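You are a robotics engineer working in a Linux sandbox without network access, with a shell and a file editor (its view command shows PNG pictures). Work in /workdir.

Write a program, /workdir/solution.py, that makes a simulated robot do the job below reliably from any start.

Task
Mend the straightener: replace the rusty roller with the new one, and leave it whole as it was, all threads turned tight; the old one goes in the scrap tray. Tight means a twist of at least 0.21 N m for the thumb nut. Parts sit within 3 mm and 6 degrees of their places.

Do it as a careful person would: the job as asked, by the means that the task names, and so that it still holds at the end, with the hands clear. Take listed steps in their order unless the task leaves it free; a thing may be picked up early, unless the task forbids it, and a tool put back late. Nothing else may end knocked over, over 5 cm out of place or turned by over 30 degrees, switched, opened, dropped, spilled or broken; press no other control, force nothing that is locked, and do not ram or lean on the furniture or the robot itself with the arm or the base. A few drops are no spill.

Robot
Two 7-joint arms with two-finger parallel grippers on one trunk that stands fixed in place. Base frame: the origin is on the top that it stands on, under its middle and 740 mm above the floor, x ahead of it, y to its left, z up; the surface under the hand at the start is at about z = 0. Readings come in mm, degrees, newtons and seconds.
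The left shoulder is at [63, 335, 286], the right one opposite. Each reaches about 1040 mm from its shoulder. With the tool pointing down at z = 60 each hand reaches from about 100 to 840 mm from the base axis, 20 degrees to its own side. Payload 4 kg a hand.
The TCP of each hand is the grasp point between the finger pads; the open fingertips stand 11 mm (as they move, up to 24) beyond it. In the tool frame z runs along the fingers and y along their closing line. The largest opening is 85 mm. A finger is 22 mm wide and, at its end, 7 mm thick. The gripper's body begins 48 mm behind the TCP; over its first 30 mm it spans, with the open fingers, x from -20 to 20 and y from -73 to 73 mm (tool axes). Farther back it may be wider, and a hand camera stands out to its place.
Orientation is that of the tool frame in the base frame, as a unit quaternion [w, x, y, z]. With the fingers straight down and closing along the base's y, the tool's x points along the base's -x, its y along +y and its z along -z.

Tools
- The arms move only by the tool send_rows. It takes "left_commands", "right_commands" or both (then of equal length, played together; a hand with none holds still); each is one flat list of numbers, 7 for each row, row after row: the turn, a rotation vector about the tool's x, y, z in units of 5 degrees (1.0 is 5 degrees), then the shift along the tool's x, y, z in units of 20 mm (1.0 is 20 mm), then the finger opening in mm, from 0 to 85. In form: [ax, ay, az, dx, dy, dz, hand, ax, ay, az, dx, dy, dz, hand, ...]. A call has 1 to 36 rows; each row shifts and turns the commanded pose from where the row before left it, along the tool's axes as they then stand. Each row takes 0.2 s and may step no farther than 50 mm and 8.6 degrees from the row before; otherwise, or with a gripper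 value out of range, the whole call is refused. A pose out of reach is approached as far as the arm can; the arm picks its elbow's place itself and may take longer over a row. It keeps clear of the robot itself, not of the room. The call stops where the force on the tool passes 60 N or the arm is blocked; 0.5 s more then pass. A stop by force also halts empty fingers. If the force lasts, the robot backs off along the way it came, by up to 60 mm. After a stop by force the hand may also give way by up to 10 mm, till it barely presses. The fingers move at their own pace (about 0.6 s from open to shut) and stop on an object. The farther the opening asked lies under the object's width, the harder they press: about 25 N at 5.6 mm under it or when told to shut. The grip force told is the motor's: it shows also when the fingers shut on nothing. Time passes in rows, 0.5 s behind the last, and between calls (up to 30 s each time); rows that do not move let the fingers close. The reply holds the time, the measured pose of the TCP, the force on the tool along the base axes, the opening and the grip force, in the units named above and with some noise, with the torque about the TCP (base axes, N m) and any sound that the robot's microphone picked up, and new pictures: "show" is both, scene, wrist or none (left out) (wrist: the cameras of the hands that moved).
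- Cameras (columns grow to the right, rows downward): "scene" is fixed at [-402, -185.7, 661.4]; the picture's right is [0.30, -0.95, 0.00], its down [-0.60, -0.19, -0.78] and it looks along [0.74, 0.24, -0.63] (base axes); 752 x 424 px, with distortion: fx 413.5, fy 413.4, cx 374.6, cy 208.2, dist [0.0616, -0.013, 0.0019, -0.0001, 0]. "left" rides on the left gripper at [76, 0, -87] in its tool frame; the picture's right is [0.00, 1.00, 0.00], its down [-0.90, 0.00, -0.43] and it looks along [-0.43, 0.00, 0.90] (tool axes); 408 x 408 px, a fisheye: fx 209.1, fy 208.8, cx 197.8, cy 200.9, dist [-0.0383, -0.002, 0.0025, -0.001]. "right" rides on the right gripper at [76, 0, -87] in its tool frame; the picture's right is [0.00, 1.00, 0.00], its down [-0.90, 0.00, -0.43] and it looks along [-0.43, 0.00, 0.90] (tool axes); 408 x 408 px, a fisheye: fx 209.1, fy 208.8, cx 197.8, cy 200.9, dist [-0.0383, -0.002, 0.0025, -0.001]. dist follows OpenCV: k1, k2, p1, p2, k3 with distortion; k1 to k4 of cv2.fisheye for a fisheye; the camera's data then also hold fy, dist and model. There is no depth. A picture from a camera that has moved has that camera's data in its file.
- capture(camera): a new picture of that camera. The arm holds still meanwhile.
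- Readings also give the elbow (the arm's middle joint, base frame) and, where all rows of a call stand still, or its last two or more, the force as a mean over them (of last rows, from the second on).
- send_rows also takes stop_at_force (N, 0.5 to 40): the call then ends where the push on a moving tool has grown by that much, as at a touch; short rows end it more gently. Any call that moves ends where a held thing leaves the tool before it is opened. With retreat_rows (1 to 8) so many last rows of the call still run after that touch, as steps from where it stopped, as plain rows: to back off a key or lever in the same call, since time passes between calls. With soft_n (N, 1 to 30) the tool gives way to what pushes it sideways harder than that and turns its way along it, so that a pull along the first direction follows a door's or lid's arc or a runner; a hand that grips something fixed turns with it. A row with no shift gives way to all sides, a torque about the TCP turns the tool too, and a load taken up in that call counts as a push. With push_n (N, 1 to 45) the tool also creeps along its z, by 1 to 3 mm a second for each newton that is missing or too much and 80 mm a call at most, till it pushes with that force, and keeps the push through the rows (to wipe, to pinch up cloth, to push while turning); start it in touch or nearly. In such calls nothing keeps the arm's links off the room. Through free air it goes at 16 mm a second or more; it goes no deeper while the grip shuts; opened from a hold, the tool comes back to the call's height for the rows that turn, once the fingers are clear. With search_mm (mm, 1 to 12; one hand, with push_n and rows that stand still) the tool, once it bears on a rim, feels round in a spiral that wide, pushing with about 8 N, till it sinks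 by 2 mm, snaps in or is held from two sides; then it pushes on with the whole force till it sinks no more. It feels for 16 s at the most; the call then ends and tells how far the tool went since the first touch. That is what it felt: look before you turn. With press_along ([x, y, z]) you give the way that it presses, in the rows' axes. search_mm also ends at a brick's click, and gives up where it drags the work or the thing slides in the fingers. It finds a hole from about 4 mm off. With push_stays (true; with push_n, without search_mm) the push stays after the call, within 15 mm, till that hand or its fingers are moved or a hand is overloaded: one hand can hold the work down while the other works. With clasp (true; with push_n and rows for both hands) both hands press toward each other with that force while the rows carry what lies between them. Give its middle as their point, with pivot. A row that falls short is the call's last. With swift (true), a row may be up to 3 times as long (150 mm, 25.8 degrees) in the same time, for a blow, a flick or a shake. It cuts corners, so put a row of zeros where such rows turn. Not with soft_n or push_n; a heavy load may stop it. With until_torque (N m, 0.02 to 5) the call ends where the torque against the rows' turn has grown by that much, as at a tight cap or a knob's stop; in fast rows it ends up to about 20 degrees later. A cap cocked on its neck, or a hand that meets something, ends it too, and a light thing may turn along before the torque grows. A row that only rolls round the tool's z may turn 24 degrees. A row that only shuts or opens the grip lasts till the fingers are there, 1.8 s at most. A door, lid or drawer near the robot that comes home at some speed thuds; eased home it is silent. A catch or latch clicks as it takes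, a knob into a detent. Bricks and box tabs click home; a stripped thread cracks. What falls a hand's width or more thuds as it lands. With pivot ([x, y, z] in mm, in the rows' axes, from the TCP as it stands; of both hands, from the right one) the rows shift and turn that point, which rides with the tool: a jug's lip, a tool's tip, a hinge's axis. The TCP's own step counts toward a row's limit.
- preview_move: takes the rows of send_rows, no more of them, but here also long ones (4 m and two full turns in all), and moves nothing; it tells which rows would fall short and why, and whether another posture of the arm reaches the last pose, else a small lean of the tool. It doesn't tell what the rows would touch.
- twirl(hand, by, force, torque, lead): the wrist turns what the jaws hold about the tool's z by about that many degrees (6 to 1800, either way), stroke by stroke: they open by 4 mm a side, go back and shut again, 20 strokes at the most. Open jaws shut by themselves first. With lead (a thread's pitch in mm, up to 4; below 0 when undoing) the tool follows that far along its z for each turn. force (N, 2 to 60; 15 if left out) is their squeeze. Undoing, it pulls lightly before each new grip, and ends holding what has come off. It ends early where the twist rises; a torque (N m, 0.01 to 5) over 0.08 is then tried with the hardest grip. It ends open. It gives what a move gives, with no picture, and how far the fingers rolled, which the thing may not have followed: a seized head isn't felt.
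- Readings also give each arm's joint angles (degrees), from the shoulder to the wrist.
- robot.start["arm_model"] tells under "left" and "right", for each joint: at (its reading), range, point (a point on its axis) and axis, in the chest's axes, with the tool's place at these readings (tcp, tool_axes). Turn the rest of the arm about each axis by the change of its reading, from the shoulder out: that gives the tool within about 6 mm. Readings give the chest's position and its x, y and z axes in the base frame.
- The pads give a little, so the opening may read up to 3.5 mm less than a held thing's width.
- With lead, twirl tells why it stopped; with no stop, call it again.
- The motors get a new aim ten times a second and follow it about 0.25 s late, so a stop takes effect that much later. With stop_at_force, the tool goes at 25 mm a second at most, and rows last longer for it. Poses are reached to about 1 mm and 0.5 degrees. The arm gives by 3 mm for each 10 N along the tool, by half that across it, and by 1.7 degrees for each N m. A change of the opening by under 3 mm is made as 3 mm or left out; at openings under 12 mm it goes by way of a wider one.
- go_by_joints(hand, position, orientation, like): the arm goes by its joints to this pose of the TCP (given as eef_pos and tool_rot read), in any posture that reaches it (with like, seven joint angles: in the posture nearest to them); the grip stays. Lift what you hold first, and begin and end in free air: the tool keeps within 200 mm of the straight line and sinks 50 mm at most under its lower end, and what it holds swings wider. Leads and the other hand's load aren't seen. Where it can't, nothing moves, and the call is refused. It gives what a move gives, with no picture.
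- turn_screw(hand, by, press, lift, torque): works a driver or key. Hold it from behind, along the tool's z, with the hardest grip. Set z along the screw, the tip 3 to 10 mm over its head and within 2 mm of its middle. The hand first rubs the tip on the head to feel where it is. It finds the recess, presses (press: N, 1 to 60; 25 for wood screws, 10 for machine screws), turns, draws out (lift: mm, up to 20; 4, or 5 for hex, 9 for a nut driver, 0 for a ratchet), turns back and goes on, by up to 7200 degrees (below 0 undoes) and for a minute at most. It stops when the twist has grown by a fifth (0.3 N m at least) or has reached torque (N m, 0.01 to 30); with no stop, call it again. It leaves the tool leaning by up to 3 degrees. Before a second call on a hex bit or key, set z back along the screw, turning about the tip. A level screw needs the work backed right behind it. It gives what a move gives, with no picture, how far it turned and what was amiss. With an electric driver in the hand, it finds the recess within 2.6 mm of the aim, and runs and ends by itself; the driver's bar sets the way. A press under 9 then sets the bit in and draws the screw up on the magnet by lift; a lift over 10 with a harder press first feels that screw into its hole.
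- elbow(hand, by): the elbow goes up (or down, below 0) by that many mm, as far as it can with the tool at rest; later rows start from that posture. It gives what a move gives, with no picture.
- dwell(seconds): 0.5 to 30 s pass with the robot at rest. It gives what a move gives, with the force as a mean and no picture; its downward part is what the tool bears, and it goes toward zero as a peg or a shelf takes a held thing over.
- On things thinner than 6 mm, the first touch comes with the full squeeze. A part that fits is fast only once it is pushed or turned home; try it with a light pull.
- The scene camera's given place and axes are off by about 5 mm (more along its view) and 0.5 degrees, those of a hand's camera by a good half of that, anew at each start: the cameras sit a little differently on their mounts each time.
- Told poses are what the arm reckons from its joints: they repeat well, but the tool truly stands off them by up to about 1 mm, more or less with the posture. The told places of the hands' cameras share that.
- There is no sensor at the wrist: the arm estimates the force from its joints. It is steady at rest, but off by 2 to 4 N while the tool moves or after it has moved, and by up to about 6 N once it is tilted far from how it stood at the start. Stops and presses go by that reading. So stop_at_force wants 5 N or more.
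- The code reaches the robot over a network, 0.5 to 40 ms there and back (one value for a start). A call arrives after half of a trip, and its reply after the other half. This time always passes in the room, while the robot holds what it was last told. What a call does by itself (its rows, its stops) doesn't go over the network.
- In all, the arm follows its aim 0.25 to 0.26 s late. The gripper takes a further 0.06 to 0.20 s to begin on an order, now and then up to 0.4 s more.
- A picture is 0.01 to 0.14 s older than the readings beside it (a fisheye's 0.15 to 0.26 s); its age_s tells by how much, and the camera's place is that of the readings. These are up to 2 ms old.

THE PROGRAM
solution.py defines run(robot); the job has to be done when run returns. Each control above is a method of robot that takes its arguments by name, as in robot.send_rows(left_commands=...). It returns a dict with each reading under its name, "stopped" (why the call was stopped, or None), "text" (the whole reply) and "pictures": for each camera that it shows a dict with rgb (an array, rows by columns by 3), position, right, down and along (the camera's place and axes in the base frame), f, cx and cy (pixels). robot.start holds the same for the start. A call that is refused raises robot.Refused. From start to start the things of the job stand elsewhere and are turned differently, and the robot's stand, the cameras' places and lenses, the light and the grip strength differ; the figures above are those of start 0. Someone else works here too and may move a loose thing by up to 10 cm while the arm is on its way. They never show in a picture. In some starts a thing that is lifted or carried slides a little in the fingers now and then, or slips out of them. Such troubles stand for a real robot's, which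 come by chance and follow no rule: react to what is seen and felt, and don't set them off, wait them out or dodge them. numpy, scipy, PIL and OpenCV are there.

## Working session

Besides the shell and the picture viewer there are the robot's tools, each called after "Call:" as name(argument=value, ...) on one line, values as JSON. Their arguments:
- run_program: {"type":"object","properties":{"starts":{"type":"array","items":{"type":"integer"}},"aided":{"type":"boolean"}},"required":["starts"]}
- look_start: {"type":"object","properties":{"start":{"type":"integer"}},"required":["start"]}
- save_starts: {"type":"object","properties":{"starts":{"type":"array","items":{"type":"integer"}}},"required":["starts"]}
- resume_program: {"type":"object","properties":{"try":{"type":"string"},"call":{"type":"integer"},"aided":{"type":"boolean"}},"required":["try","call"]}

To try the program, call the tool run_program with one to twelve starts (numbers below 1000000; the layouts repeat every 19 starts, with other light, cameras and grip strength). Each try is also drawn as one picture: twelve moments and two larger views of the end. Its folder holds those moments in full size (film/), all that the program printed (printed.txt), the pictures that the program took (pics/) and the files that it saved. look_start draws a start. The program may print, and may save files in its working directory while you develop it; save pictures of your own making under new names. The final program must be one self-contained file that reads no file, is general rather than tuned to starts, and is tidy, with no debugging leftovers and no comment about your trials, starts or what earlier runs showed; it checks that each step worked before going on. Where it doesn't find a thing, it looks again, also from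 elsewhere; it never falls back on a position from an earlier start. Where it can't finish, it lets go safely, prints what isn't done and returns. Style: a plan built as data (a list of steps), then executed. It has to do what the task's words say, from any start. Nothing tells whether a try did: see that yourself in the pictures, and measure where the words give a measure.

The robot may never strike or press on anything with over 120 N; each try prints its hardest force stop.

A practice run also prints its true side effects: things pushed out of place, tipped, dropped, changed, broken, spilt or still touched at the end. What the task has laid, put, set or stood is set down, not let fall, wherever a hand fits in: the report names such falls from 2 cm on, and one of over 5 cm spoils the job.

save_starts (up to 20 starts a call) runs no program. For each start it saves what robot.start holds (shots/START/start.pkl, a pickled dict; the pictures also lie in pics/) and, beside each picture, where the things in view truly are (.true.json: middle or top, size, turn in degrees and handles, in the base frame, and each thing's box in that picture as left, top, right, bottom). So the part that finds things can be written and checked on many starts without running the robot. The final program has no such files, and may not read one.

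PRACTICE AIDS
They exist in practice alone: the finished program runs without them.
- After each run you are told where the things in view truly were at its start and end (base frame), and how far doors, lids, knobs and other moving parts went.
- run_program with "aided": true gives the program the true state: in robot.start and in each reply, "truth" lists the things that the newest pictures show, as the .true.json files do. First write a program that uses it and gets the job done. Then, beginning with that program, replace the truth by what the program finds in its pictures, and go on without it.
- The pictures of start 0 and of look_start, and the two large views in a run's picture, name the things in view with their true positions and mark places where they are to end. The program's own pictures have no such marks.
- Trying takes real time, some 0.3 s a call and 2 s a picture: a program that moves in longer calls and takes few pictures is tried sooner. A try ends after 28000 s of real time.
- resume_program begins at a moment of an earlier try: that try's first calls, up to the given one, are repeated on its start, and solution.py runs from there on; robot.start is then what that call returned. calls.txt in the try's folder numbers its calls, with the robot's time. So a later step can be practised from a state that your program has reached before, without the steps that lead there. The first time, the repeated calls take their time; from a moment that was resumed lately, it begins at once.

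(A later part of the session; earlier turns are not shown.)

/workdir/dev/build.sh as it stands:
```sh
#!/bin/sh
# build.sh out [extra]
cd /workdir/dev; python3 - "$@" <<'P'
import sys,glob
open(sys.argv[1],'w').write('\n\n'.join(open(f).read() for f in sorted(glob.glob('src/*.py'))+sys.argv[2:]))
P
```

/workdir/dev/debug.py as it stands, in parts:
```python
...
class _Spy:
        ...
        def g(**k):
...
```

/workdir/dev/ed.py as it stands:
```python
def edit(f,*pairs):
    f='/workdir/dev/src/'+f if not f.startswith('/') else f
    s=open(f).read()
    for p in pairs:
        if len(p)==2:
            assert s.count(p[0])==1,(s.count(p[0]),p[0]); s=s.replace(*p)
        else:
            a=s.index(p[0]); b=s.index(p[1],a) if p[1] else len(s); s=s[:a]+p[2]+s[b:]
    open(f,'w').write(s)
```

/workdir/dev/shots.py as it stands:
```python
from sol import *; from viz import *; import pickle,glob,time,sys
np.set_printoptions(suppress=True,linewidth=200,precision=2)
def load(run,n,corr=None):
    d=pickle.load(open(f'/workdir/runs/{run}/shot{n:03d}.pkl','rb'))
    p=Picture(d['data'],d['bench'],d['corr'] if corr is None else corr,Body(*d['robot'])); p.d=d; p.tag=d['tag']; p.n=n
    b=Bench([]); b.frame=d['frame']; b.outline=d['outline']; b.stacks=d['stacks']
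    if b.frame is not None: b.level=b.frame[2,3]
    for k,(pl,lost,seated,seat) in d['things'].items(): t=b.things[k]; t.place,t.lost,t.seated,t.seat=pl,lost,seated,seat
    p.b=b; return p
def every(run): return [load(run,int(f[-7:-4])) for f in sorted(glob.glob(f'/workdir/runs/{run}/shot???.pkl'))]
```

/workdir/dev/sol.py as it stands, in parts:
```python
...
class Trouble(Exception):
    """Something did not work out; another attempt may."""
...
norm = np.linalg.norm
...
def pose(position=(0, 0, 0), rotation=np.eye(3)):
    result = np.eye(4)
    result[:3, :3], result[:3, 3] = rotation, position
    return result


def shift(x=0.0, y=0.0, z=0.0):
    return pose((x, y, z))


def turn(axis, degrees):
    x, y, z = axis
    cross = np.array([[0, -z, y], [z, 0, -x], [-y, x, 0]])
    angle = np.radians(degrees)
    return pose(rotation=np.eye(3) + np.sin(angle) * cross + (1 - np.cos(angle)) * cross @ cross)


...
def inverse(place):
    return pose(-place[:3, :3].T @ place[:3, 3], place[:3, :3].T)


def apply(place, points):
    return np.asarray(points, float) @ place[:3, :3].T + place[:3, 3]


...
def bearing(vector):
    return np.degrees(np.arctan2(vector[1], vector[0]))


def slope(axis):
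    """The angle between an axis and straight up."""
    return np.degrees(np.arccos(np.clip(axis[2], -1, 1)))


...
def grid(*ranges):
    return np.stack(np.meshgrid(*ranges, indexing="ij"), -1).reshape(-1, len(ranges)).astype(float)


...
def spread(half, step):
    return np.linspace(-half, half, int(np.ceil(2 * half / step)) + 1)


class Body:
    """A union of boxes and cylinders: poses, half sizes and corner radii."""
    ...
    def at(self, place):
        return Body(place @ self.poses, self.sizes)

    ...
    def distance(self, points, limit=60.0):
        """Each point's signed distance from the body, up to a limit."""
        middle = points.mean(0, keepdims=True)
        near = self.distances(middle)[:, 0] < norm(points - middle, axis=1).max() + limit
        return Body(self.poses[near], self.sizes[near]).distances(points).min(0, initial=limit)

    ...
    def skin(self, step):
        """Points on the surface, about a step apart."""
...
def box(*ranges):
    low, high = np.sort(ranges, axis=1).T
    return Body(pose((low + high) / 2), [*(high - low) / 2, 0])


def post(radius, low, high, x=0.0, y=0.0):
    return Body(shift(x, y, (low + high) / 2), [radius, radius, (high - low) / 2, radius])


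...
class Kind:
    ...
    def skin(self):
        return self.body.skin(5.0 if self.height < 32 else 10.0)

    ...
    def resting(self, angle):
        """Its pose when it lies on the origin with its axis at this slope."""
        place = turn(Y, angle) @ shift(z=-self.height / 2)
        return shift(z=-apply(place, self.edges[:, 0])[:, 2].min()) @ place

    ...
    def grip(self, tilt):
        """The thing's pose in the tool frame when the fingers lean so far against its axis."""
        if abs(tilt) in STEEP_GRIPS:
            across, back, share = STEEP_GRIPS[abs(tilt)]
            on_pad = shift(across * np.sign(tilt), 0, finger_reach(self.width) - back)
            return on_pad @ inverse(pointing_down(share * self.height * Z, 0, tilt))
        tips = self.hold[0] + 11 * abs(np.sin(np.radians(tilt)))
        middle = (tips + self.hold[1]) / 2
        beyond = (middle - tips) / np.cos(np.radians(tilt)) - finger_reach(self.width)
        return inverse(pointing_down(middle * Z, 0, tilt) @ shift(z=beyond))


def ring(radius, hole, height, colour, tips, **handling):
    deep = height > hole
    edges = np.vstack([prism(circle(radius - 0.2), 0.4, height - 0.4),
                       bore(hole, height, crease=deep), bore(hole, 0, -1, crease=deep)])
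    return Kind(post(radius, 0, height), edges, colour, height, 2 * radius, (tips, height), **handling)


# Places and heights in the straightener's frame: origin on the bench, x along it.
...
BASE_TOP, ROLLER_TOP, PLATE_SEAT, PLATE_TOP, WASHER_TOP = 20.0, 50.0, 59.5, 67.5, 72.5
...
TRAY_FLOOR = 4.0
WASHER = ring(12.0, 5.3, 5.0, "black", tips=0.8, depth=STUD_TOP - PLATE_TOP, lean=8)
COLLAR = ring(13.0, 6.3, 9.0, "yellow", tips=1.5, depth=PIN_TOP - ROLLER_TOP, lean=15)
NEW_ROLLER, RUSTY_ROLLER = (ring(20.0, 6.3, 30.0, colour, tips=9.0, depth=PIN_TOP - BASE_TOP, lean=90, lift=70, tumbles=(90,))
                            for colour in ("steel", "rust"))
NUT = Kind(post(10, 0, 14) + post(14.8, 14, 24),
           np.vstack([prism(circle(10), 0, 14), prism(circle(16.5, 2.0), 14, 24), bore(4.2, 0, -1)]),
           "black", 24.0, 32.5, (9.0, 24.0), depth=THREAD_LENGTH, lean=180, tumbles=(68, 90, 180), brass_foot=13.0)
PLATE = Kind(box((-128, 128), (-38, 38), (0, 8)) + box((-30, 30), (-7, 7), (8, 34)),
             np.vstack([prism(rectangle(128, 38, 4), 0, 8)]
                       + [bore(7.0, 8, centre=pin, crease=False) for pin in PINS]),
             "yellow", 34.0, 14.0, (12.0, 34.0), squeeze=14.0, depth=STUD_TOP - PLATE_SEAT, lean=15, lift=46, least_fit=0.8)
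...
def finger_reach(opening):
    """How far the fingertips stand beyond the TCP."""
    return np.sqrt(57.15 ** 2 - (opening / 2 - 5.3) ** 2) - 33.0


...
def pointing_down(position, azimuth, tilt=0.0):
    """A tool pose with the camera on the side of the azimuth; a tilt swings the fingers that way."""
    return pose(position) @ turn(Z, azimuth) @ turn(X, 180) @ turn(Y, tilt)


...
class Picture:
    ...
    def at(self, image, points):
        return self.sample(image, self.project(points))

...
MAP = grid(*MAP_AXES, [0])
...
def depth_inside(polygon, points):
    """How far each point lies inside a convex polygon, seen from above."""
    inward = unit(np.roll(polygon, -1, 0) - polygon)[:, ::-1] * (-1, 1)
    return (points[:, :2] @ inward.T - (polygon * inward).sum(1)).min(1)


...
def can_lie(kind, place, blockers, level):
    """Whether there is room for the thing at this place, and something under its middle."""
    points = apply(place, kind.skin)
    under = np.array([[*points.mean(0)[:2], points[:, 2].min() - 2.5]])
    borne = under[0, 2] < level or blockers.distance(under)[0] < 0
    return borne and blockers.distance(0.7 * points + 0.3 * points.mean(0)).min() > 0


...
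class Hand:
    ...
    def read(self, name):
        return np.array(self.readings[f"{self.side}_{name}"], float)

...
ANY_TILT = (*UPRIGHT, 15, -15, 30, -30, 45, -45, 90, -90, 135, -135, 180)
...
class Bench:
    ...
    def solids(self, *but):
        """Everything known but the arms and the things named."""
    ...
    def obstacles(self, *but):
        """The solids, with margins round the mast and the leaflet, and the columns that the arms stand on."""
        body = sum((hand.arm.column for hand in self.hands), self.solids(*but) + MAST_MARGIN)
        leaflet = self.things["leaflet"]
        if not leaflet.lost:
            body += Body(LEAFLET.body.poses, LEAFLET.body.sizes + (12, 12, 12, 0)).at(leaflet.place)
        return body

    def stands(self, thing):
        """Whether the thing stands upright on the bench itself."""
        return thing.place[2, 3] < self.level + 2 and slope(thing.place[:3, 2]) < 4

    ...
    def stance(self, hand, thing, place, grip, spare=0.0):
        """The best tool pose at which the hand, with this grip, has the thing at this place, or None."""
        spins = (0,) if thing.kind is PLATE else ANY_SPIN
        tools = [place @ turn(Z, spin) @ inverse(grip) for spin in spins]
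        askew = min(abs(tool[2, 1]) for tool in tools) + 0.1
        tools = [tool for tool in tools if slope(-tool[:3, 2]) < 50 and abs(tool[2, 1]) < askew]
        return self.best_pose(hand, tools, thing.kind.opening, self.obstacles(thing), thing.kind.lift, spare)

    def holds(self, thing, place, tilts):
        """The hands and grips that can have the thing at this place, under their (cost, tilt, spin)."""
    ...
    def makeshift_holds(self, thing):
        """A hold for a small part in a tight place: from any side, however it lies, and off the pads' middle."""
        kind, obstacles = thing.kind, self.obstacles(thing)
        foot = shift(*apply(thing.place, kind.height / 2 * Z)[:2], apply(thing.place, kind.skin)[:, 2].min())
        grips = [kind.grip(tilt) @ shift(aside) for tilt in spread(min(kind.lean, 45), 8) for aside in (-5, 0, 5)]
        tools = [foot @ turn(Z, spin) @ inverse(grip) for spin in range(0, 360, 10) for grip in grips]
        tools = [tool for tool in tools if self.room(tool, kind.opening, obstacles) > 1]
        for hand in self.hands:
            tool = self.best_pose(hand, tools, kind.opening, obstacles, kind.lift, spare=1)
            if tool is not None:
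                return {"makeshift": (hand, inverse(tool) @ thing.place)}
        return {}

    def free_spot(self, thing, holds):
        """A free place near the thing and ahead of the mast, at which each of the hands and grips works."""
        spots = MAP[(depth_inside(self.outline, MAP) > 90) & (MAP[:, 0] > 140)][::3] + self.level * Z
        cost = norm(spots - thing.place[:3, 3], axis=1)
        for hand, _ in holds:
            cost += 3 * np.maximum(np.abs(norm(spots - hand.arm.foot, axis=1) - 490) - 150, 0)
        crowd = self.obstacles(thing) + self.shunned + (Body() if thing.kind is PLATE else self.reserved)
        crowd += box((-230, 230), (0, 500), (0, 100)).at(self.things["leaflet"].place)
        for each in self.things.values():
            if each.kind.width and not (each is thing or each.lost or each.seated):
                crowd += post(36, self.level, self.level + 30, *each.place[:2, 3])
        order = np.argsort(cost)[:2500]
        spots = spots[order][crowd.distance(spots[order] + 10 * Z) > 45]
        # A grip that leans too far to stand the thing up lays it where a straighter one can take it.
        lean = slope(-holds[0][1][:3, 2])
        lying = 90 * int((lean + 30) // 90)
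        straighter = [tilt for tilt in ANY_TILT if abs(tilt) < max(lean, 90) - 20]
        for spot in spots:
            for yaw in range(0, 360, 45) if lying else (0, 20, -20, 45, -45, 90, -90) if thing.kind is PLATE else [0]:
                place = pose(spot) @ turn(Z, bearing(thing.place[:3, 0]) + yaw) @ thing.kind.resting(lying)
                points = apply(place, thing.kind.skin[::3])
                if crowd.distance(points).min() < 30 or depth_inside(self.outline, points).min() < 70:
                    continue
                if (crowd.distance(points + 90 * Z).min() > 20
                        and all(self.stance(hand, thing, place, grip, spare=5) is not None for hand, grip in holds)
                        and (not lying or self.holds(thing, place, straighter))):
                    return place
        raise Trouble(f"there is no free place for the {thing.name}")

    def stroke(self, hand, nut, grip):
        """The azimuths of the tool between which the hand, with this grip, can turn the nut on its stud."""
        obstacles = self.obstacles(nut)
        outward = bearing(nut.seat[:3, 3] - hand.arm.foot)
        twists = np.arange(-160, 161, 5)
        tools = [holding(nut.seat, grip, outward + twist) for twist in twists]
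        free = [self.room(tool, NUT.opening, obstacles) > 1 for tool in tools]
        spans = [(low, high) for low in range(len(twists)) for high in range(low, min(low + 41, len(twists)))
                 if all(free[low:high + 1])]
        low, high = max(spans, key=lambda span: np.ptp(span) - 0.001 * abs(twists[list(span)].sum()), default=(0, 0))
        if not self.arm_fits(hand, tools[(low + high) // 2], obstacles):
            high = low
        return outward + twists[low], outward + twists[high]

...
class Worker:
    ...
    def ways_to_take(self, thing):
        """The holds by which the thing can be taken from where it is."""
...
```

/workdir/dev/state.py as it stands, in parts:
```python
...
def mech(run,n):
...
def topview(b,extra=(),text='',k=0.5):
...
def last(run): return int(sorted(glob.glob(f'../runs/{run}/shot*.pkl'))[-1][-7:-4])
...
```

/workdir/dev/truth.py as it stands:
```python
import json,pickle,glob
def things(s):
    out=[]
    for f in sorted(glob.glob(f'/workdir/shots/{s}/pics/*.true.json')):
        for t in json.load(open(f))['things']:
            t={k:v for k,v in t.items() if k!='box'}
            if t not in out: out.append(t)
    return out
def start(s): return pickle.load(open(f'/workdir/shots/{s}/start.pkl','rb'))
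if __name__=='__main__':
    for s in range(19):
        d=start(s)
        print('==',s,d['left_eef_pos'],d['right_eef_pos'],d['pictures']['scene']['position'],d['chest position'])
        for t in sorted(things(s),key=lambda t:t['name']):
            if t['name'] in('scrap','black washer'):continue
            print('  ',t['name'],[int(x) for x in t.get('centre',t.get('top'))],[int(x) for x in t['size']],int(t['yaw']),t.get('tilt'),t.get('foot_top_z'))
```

```bash
cd /workdir/dev && cat > mc.py <<'E'
from state import *
from multiprocessing import Pool
import collections
RUNS=[os.path.basename(r) for r in sorted(glob.glob('../runs/02[56]_*'))]
def states(run):
    out=[]
    for n in range(last(run)+1):
        d=pickle.load(open(f'../runs/{run}/shot{n:03d}.pkl','rb'))
        if d['tag'].startswith('measure_grip'):
            name=[v[2] for v in d['hands'].values() if v[2]][0]
            if name!='plate': out.append((run,n,name))
    return out
def drop(m,name,rng):
    b=m.bench; t=b.things[name]; k=t.kind
    for h in m.hands: h.held=None
    sol=b.solids(t)+m.hands[0].arm.column+m.hands[1].arm.column
    while True:
        f=np.clip(rng.uniform(-.6,1.3),0,1); p=(1-f)*t.seat[:2,3]+f*t.place[:2,3]
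        ang=rng.choice([0,90,90,68,68,180]) if k is NUT else rng.choice([0,90]) if k.tumbles else 0
        att=turn(Z,rng.uniform(0,360))@k.resting(ang)
        p=p+rng.normal(0,35,2)
        for z in(0,TRAY_FLOOR,8,BASE_TOP,PLATE_TOP):
            pl=shift(*p,b.level+z)@att
            if sol.distance(apply(pl,k.skin)+.6*Z).min()>0 and can_lie(k,pl,sol,b.level): break
        else: continue
        if ang%180 or rng.random()<.3:
            d=apply(turn(Z,rng.uniform(0,360)),X)
            for i in range(int(rng.exponential(60 if ang%180 else 15))):
                q=pose(d)@pl; pts=apply(q,k.skin)
                if sol.distance(pts+.6*Z).min()<=0 or not can_lie(k,q,sol,b.level) or depth_inside(b.outline,pts).min()<0: break
                pl=q
        t.place,t.seated=pl,False
        return t,ang,z
def one(a):
    seed,(run,n,name)=a; rng=np.random.default_rng(seed); m=mech(run,n); b=m.bench
    t,ang,z=drop(m,name,rng); p0=t.place; chain=[]; t0=time.time()
    try:
        for i in range(6):
            if b.stands(t) and i: break
            H=m.ways_to_take(t); h,g=H[min(H)]; chain.append((h.side[0],min(H)[1]))
            if b.stands(t): break
            h.held=t; t.place=b.free_spot(t,[(h,g)]); h.held=None
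        else: raise Trouble('loop')
        res='ok'
    except Trouble as e: res=str(e)[:20]
    return seed,run,n,name,ang,z,apply(inverse(b.frame),p0[:3,3]).round().tolist(),chain,res,round(time.time()-t0,1)
if __name__=='__main__':
    S=sum(map(states,RUNS),[]); rng=np.random.default_rng(1); N=int(sys.argv[1])
    R=Pool(2).map(one,[(i,S[j]) for i,j in enumerate(rng.integers(len(S),size=N))],1)
    print(sorted(collections.Counter((r[3].split()[-1],int(r[4]),r[8]) for r in R).items()))
    print('makeshift',sum(any(c[1]=='a' for c in r[7]) for r in R),'slowest',sorted(r[9] for r in R)[-5:])
    for r in R:
        if r[8]!='ok': print(*r)
E
time OMP_NUM_THREADS=1 timeout 560 python3 mc.py 300
```

```text
[(('collar', 0, 'no hand can take the'), 7), (('collar', 0, 'ok'), 50), (('nut', 0, 'no hand can take the'), 2), (('nut', 0, 'ok'), 16), (('nut', 68, 'no hand can take the'), 2), (('nut', 68, 'ok'), 23), (('nut', 68, 'there is no free pla'), 4), (('nut', 90, 'ok'), 17), (('nut', 90, 'there is no free pla'), 1), (('nut', 180, 'ok'), 7), (('roller', 0, 'no hand can take the'), 3), (('roller', 0, 'ok'), 28), (('roller', 90, 'no hand can take the'), 5), (('roller', 90, 'ok'), 40), (('roller', 90, 'there is no free pla'), 2), (('washer', 0, 'no hand can take the'), 25), (('washer', 0, 'ok'), 68)]
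makeshift 50 slowest [6.2, 7.1, 10.8, 16.9, 17.1]
3 026_start35 15 first washer 0 20.0 [-92.0, -30.0, 20.0] [] no hand can take the 0.8
4 025_start10 48 first washer 0 20.0 [-117.0, -44.0, 20.0] [] no hand can take the 0.7
7 026_start35 15 first washer 0 20.0 [85.0, -40.0, 20.0] [] no hand can take the 0.7
8 025_start16 15 first washer 0 0 [-136.0, -66.0, 0.0] [] no hand can take the 0.7
11 025_start3 41 collar 0 20.0 [-42.0, 33.0, 20.0] [] no hand can take the 1.2
12 025_start16 37 new roller 90 20.0 [-30.0, -29.0, 40.0] [('l', -90)] there is no free pla 17.1
14 025_start16 22 second washer 0 0 [247.0, -308.0, 0.0] [] no hand can take the 1.4
17 026_start20 22 second washer 0 0 [163.0, 129.0, 0.0] [] no hand can take the 0.6
32 026_start35 53 new roller 90 20.0 [16.0, -24.0, 40.0] [] no hand can take the 1.5
33 025_start12 44 first washer 0 20.0 [-109.0, -1.0, 20.0] [] no hand can take the 0.7
43 025_start16 46 first washer 0 0 [-108.0, -60.0, 0.0] [] no hand can take the 0.8
44 026_start19 15 first washer 0 0 [-151.0, -32.0, 0.0] [] no hand can take the 0.7
48 026_start25 32 rusty roller 90 4.0 [-351.0, 81.0, 24.0] [] no hand can take the 0.8
49 026_start35 45 collar 0 20.0 [-70.0, -12.0, 20.0] [] no hand can take the 1.3
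53 026_start20 15 first washer 0 20.0 [-123.0, 28.0, 20.0] [] no hand can take the 0.7
54 026_start33 38 collar 0 0 [-75.0, 87.0, 0.0] [] no hand can take the 1.3
60 025_start3 41 collar 0 20.0 [2.0, -16.0, 20.0] [] no hand can take the 1.3
62 025_start16 55 second nut 68 0 [124.0, -56.0, 10.0] [('l', 'a')] there is no free pla 2.9
78 025_start18 35 new roller 0 20.0 [-37.0, 4.0, 20.0] [] no hand can take the 2.6
84 025_start15 32 rusty roller 0 0 [-325.0, -1.0, 0.0] [] no hand can take the 1.6
89 026_start27 47 second washer 0 20.0 [75.0, -34.0, 20.0] [] no hand can take the 0.7
100 025_start11 32 rusty roller 0 0 [-255.0, 62.0, 0.0] [] no hand can take the 1.9
129 026_start27 44 first washer 0 20.0 [-105.0, 5.0, 20.0] [] no hand can take the 0.7
130 026_start35 74 second nut 90 0 [89.0, -55.0, 16.0] [('l', 'a')] there is no free pla 2.6
131 025_start16 49 second washer 0 20.0 [109.0, -43.0, 20.0] [] no hand can take the 0.6
138 026_start35 53 new roller 90 0 [-40.0, -99.0, 20.0] [('l', -90)] there is no free pla 16.9
141 025_start14 12 first nut 68 0 [-28.0, 67.0, 10.0] [('r', 'a')] there is no free pla 3.3
145 026_start32 53 second nut 0 20.0 [120.0, -47.0, 20.0] [] no hand can take the 2.7
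147 025_start3 41 collar 0 20.0 [-34.0, 22.0, 20.0] [] no hand can take the 1.4
159 026_start32 47 second washer 0 20.0 [116.0, 7.0, 20.0] [] no hand can take the 0.7
166 026_start32 47 second washer 0 20.0 [117.0, 24.0, 20.0] [] no hand can take the 0.8
167 025_start15 29 collar 0 20.0 [-77.0, -32.0, 20.0] [] no hand can take the 1.2
185 025_start3 15 first washer 0 20.0 [-112.0, 9.0, 20.0] [] no hand can take the 0.7
186 026_start19 19 second nut 68 0 [176.0, 184.0, 10.0] [('l', 'a')] there is no free pla 2.2
187 025_start10 15 first washer 0 20.0 [-91.0, -18.0, 20.0] [] no hand can take the 0.8
195 026_start21 51 first nut 0 20.0 [-77.0, -37.0, 20.0] [] no hand can take the 2.7
206 025_start17 32 rusty roller 90 4.0 [-317.0, -26.0, 24.0] [] no hand can take the 0.8
213 026_start20 19 second nut 68 20.0 [104.0, 32.0, 30.0] [] no hand can take the 1.6
223 025_start11 35 new roller 90 0 [243.0, 309.0, 20.0] [] no hand can take the 0.8
224 026_start33 12 first nut 68 20.0 [-86.0, -17.0, 30.0] [] no hand can take the 1.4
242 025_start9 22 second washer 0 20.0 [130.0, 8.0, 20.0] [] no hand can take the 0.7
248 025_start16 46 first washer 0 0 [-115.0, -72.0, 0.0] [] no hand can take the 0.7
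250 026_start20 47 first washer 0 20.0 [-124.0, 4.0, 20.0] [] no hand can take the 0.7
253 025_start12 19 second nut 68 0 [155.0, -59.0, 10.0] [('l', 'a')] there is no free pla 4.0
263 026_start20 50 second washer 0 20.0 [82.0, -39.0, 20.0] [] no hand can take the 0.7
264 025_start12 48 second washer 0 20.0 [133.0, 23.0, 20.0] [] no hand can take the 0.6
271 026_start26 15 first washer 0 0 [-296.0, 83.0, 0.0] [] no hand can take the 0.5
275 026_start33 32 rusty roller 90 4.0 [-259.0, 31.0, 24.0] [] no hand can take the 0.9
290 025_start16 40 collar 0 0 [-87.0, -66.0, 0.0] [] no hand can take the 1.1
295 026_start26 22 second washer 0 20.0 [73.0, -48.0, 20.0] [] no hand can take the 0.7
297 026_start19 48 second washer 0 0 [148.0, -29.0, 0.0] [] no hand can take the 0.7
real	3m20.865s
user	6m36.384s
sys	0m0.691s
```

```bash
cd /workdir/dev && cat > e.py <<'E'
from ed import edit
edit('20_things.py',
("""        return inverse(pointing_down(middle * Z, 0, tilt) @ shift(z=beyond))
""",'''        return inverse(pointing_down(middle * Z, 0, tilt) @ shift(z=beyond))

    @cached_property
    def makeshift_grips(self):
        """Grips at many tilts and off the pads' middle, as long as the pads still bear on its widest part."""
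        pad = box((-11, 11), (-1, 1), (-14, finger_reach(self.width)))
        widest = grid([-2, 2], [0], [self.hold[1] - 1.5])
        grips = [self.grip(tilt) @ shift(aside) for tilt in spread(45, 7.5) for aside in (-7.5, 0, 7.5)]
        return [grip for grip in grips if pad.distance(apply(grip, widest)).max() < 0]
'''))
edit('60_bench.py',
("""        grips = [kind.grip(tilt) @ shift(aside) for tilt in spread(min(kind.lean, 45), 8) for aside in (-5, 0, 5)]
""",""),
("for spin in range(0, 360, 10) for grip in grips]","for spin in range(0, 360, 10) for grip in kind.makeshift_grips]"),
("from any side, however it lies, and off the pads' middle.","from any side, however it lies."),
("""        for spot in spots:
            for yaw in range(0, 360, 45) if lying else (0, 20, -20, 45, -45, 90, -90) if thing.kind is PLATE else [0]:
                place = pose(spot) @ turn(Z, bearing(thing.place[:3, 0]) + yaw) @ thing.kind.resting(lying)
""","""        yaws = range(0, 360, 45) if lying else (0, 20, -20, 45, -45, 90, -90) if thing.kind is PLATE else [0]
        angles = [angle for angle in (0, *thing.kind.tumbles) if abs(angle - lying) < 30]
        angle = min(angles, key=lambda each: abs(each - slope(thing.place[:3, 2])))
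        for spot in spots:
            for yaw in yaws:
                place = pose(spot) @ turn(Z, bearing(thing.place[:3, 0]) + yaw) @ thing.kind.resting(angle)
"""))
E
python3 e.py; ./build.sh sol.py; python3 -c "
from sol import *
for k in(WASHER,COLLAR,NUT,NEW_ROLLER): print([round(slope(-g[:3,2])) for g in k.makeshift_grips])"
python3 - <<'E'
s=open('mc.py').read()
s=s.replace("and can_lie(k,pl,sol,b.level): break","and can_lie(k,pl,sol,b.level) and not(z==BASE_TOP and b.things['plate'].seated): break")
s=s.replace("    try:\n","    try:\n        if name=='rusty roller' and z==4: raise Trouble('ok')\n")
open('mc.py','w').write(s)
E
time OMP_NUM_THREADS=1 timeout 570 python3 mc.py 300
```

```text
[30, 23, 15, 8, 8, 8, 0, 0, 0, 8, 8, 8, 15, 23, 30]
[45, 38, 30, 23, 23, 15, 15, 15, 8, 8, 8, 0, 0, 0, 8, 8, 8, 15, 15, 15, 23, 23, 30, 38, 45]
[45, 45, 38, 38, 38, 30, 30, 30, 23, 23, 23, 15, 15, 15, 8, 8, 8, 0, 0, 0, 8, 8, 8, 15, 15, 15, 23, 23, 23, 30, 30, 30, 38, 38, 38, 45, 45]
[45, 45, 45, 38, 38, 38, 30, 30, 23, 23, 15, 15, 8, 8, 8, 0, 0, 0, 8, 8, 8, 15, 15, 23, 23, 30, 30, 38, 38, 38, 45, 45, 45]
[(('collar', 0, 'no hand can take the'), 6), (('collar', 0, 'ok'), 51), (('nut', 0, 'ok'), 18), (('nut', 68, 'ok'), 28), (('nut', 68, 'there is no free pla'), 3), (('nut', 90, 'ok'), 16), (('nut', 90, 'there is no free pla'), 1), (('nut', 180, 'ok'), 6), (('roller', 0, 'no hand can take the'), 2), (('roller', 0, 'ok'), 29), (('roller', 90, 'no hand can take the'), 1), (('roller', 90, 'ok'), 42), (('roller', 90, 'there is no free pla'), 4), (('washer', 0, 'no hand can take the'), 5), (('washer', 0, 'ok'), 88)]
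makeshift 50 slowest [10.8, 15.7, 17.2, 18.9, 23.1]
8 025_start16 15 first washer 0 0 [-136.0, -66.0, 0.0] [] no hand can take the 0.9
11 025_start3 41 collar 0 20.0 [-42.0, 33.0, 20.0] [] no hand can take the 1.7
12 025_start16 37 new roller 90 20.0 [-30.0, -29.0, 40.0] [('l', -90)] there is no free pla 17.2
32 026_start35 53 new roller 90 20.0 [16.0, -24.0, 40.0] [] no hand can take the 1.2
43 025_start16 46 first washer 0 0 [-108.0, -60.0, 0.0] [] no hand can take the 0.9
49 026_start35 45 collar 0 20.0 [-70.0, -12.0, 20.0] [] no hand can take the 1.6
60 025_start3 41 collar 0 20.0 [2.0, -16.0, 20.0] [] no hand can take the 1.6
78 025_start18 35 new roller 0 20.0 [-37.0, 4.0, 20.0] [] no hand can take the 2.4
100 025_start11 32 rusty roller 0 0 [-255.0, 62.0, 0.0] [] no hand can take the 1.7
130 026_start35 74 second nut 90 0 [89.0, -55.0, 16.0] [('l', 'a')] there is no free pla 2.5
138 026_start35 53 new roller 90 0 [-40.0, -99.0, 20.0] [('l', -90)] there is no free pla 15.7
147 025_start3 41 collar 0 20.0 [-34.0, 22.0, 20.0] [] no hand can take the 1.5
167 025_start15 29 collar 0 20.0 [-77.0, -32.0, 20.0] [] no hand can take the 1.5
186 026_start19 19 second nut 68 0 [176.0, 184.0, 10.0] [('l', 'a')] there is no free pla 1.9
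189 025_start16 32 rusty roller 90 0 [-41.0, -84.0, 20.0] [('l', 'a')] there is no free pla 18.9
213 026_start20 19 second nut 68 67.5 [86.0, -51.0, 77.0] [('l', 'a')] there is no free pla 23.1
223 025_start11 35 new roller 90 0 [243.0, 309.0, 20.0] [('r', 'a')] there is no free pla 1.7
248 025_start16 46 first washer 0 0 [-115.0, -72.0, 0.0] [] no hand can take the 0.9
253 025_start12 19 second nut 68 0 [155.0, -59.0, 10.0] [('l', 'a')] there is no free pla 3.5
271 026_start26 15 first washer 0 0 [-296.0, 83.0, 0.0] [] no hand can take the 0.6
290 025_start16 40 collar 0 0 [-87.0, -66.0, 0.0] [] no hand can take the 1.4
297 026_start19 48 second washer 0 0 [148.0, -29.0, 0.0] [] no hand can take the 0.8
real	3m19.063s
user	6m32.439s
sys	0m0.517s
```

```bash
cd /workdir/dev && cat > e.py <<'E'
from ed import edit
edit('60_bench.py',
("    def free_spot(self, thing, holds):","    def stroke(",
'''    def crowd(self, thing):
        """What a thing that is set down has to keep away from."""
        crowd = self.obstacles(thing) + self.shunned + (Body() if thing.kind is PLATE else self.reserved)
        crowd += box((-230, 230), (0, 500), (0, 100)).at(self.things["leaflet"].place)
        for each in self.things.values():
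            if each.kind.width and not (each is thing or each.lost or each.seated):
                crowd += post(36, self.level, self.level + 30, *each.place[:2, 3])
        return crowd

    def free_spot(self, thing, holds):
        """A free place near the thing and ahead of the mast, at which each of the hands and grips works.

        A grip that leans too far to stand the thing up lays it where a straighter one can take it.
        """
        kind, crowd = thing.kind, self.crowd(thing)
        spots = MAP[(depth_inside(self.outline, MAP) > 90) & (MAP[:, 0] > 140)][::3] + self.level * Z
        cost = norm(spots - thing.place[:3, 3], axis=1)
        for hand, _ in holds:
            cost += 3 * np.maximum(np.abs(norm(spots - hand.arm.foot, axis=1) - 490) - 150, 0)
        spots = spots[np.argsort(cost)[:2500]]
        spots = spots[crowd.distance(spots + 10 * Z) > 45]

        lean = slope(-holds[0][1][:3, 2])
        straighter = [tilt for tilt in ANY_TILT if abs(tilt) < max(lean, 90) - 20]
        as_it_lies = min((0, *kind.tumbles), key=lambda angle: abs(angle - slope(thing.place[:3, 2])))
        for angle in sorted({90 * int((lean + 30) // 90), as_it_lies}):
            yaws = range(0, 360, 45) if angle else (0, 20, -20, 45, -45, 90, -90) if kind is PLATE else (0,)
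            for spot, yaw in itertools.product(spots, yaws):
                place = pose(spot) @ turn(Z, bearing(thing.place[:3, 0]) + yaw) @ kind.resting(angle)
                points = apply(place, kind.skin[::3])
                if (crowd.distance(points).min() > 30 and crowd.distance(points + 90 * Z).min() > 20
                        and depth_inside(self.outline, points).min() > 70
                        and all(self.stance(hand, thing, place, grip, spare=5) is not None for hand, grip in holds)
                        and (not angle or self.holds(thing, place, straighter))):
                    return place
        raise Trouble(f"there is no free place for the {thing.name}")

'''))
E
python3 e.py; ./build.sh sol.py; cat > t.py <<'E'
from mc import *
for a in [(130,('026_start35',74,'second nut')),(186,('026_start19',19,'second nut')),(223,('025_start11',35,'new roller')),(253,('025_start12',19,'second nut'))]: print(*one(a))
ims=[]
for seed,(run,n,name) in [(138,('026_start35',53,'new roller')),(213,('026_start20',19,'second nut')),(100,('025_start11',32,'rusty roller'))]:
    m=mech(run,n); b=m.bench; t,ang,z=drop(m,name,np.random.default_rng(seed))
    spots = MAP[(depth_inside(b.outline, MAP) > 90) & (MAP[:, 0] > 140)][::3] + b.level * Z
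    spots=spots[b.crowd(t).distance(spots+10*Z)>45]
    ims.append(topview(b,[post(2,0,1,*s[:2]) for s in spots],text=run))
cv2.imwrite('v.png',cv2.resize(np.hstack(ims),None,fx=.7,fy=.7,interpolation=cv2.INTER_AREA)[...,::-1])
E
python3 t.py
```

```text
130 026_start35 74 second nut 90 0 [89.0, -55.0, 16.0] [('l', 'a'), ('l', -45)] ok 3.1
186 026_start19 19 second nut 68 0 [176.0, 184.0, 10.0] [('l', 'a'), ('l', -30)] ok 2.0
223 025_start11 35 new roller 90 0 [243.0, 309.0, 20.0] [('r', 'a'), ('l', -45)] ok 1.8
253 025_start12 19 second nut 68 0 [155.0, -59.0, 10.0] [('l', 'a'), ('l', -45)] ok 4.4
```

View /workdir/dev/v.png

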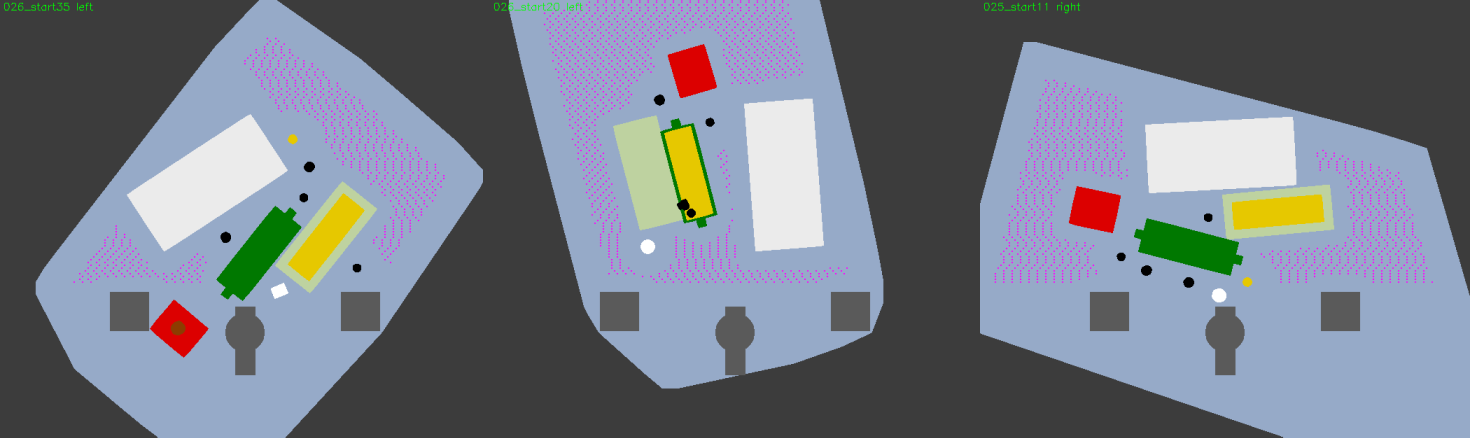

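```bash
cd /workdir/dev && ./build.sh ../solution.py debug.py && df -h /workdir | tail -1
```

```text
/dev/vda        252G  4.0G   78G   5% /
```

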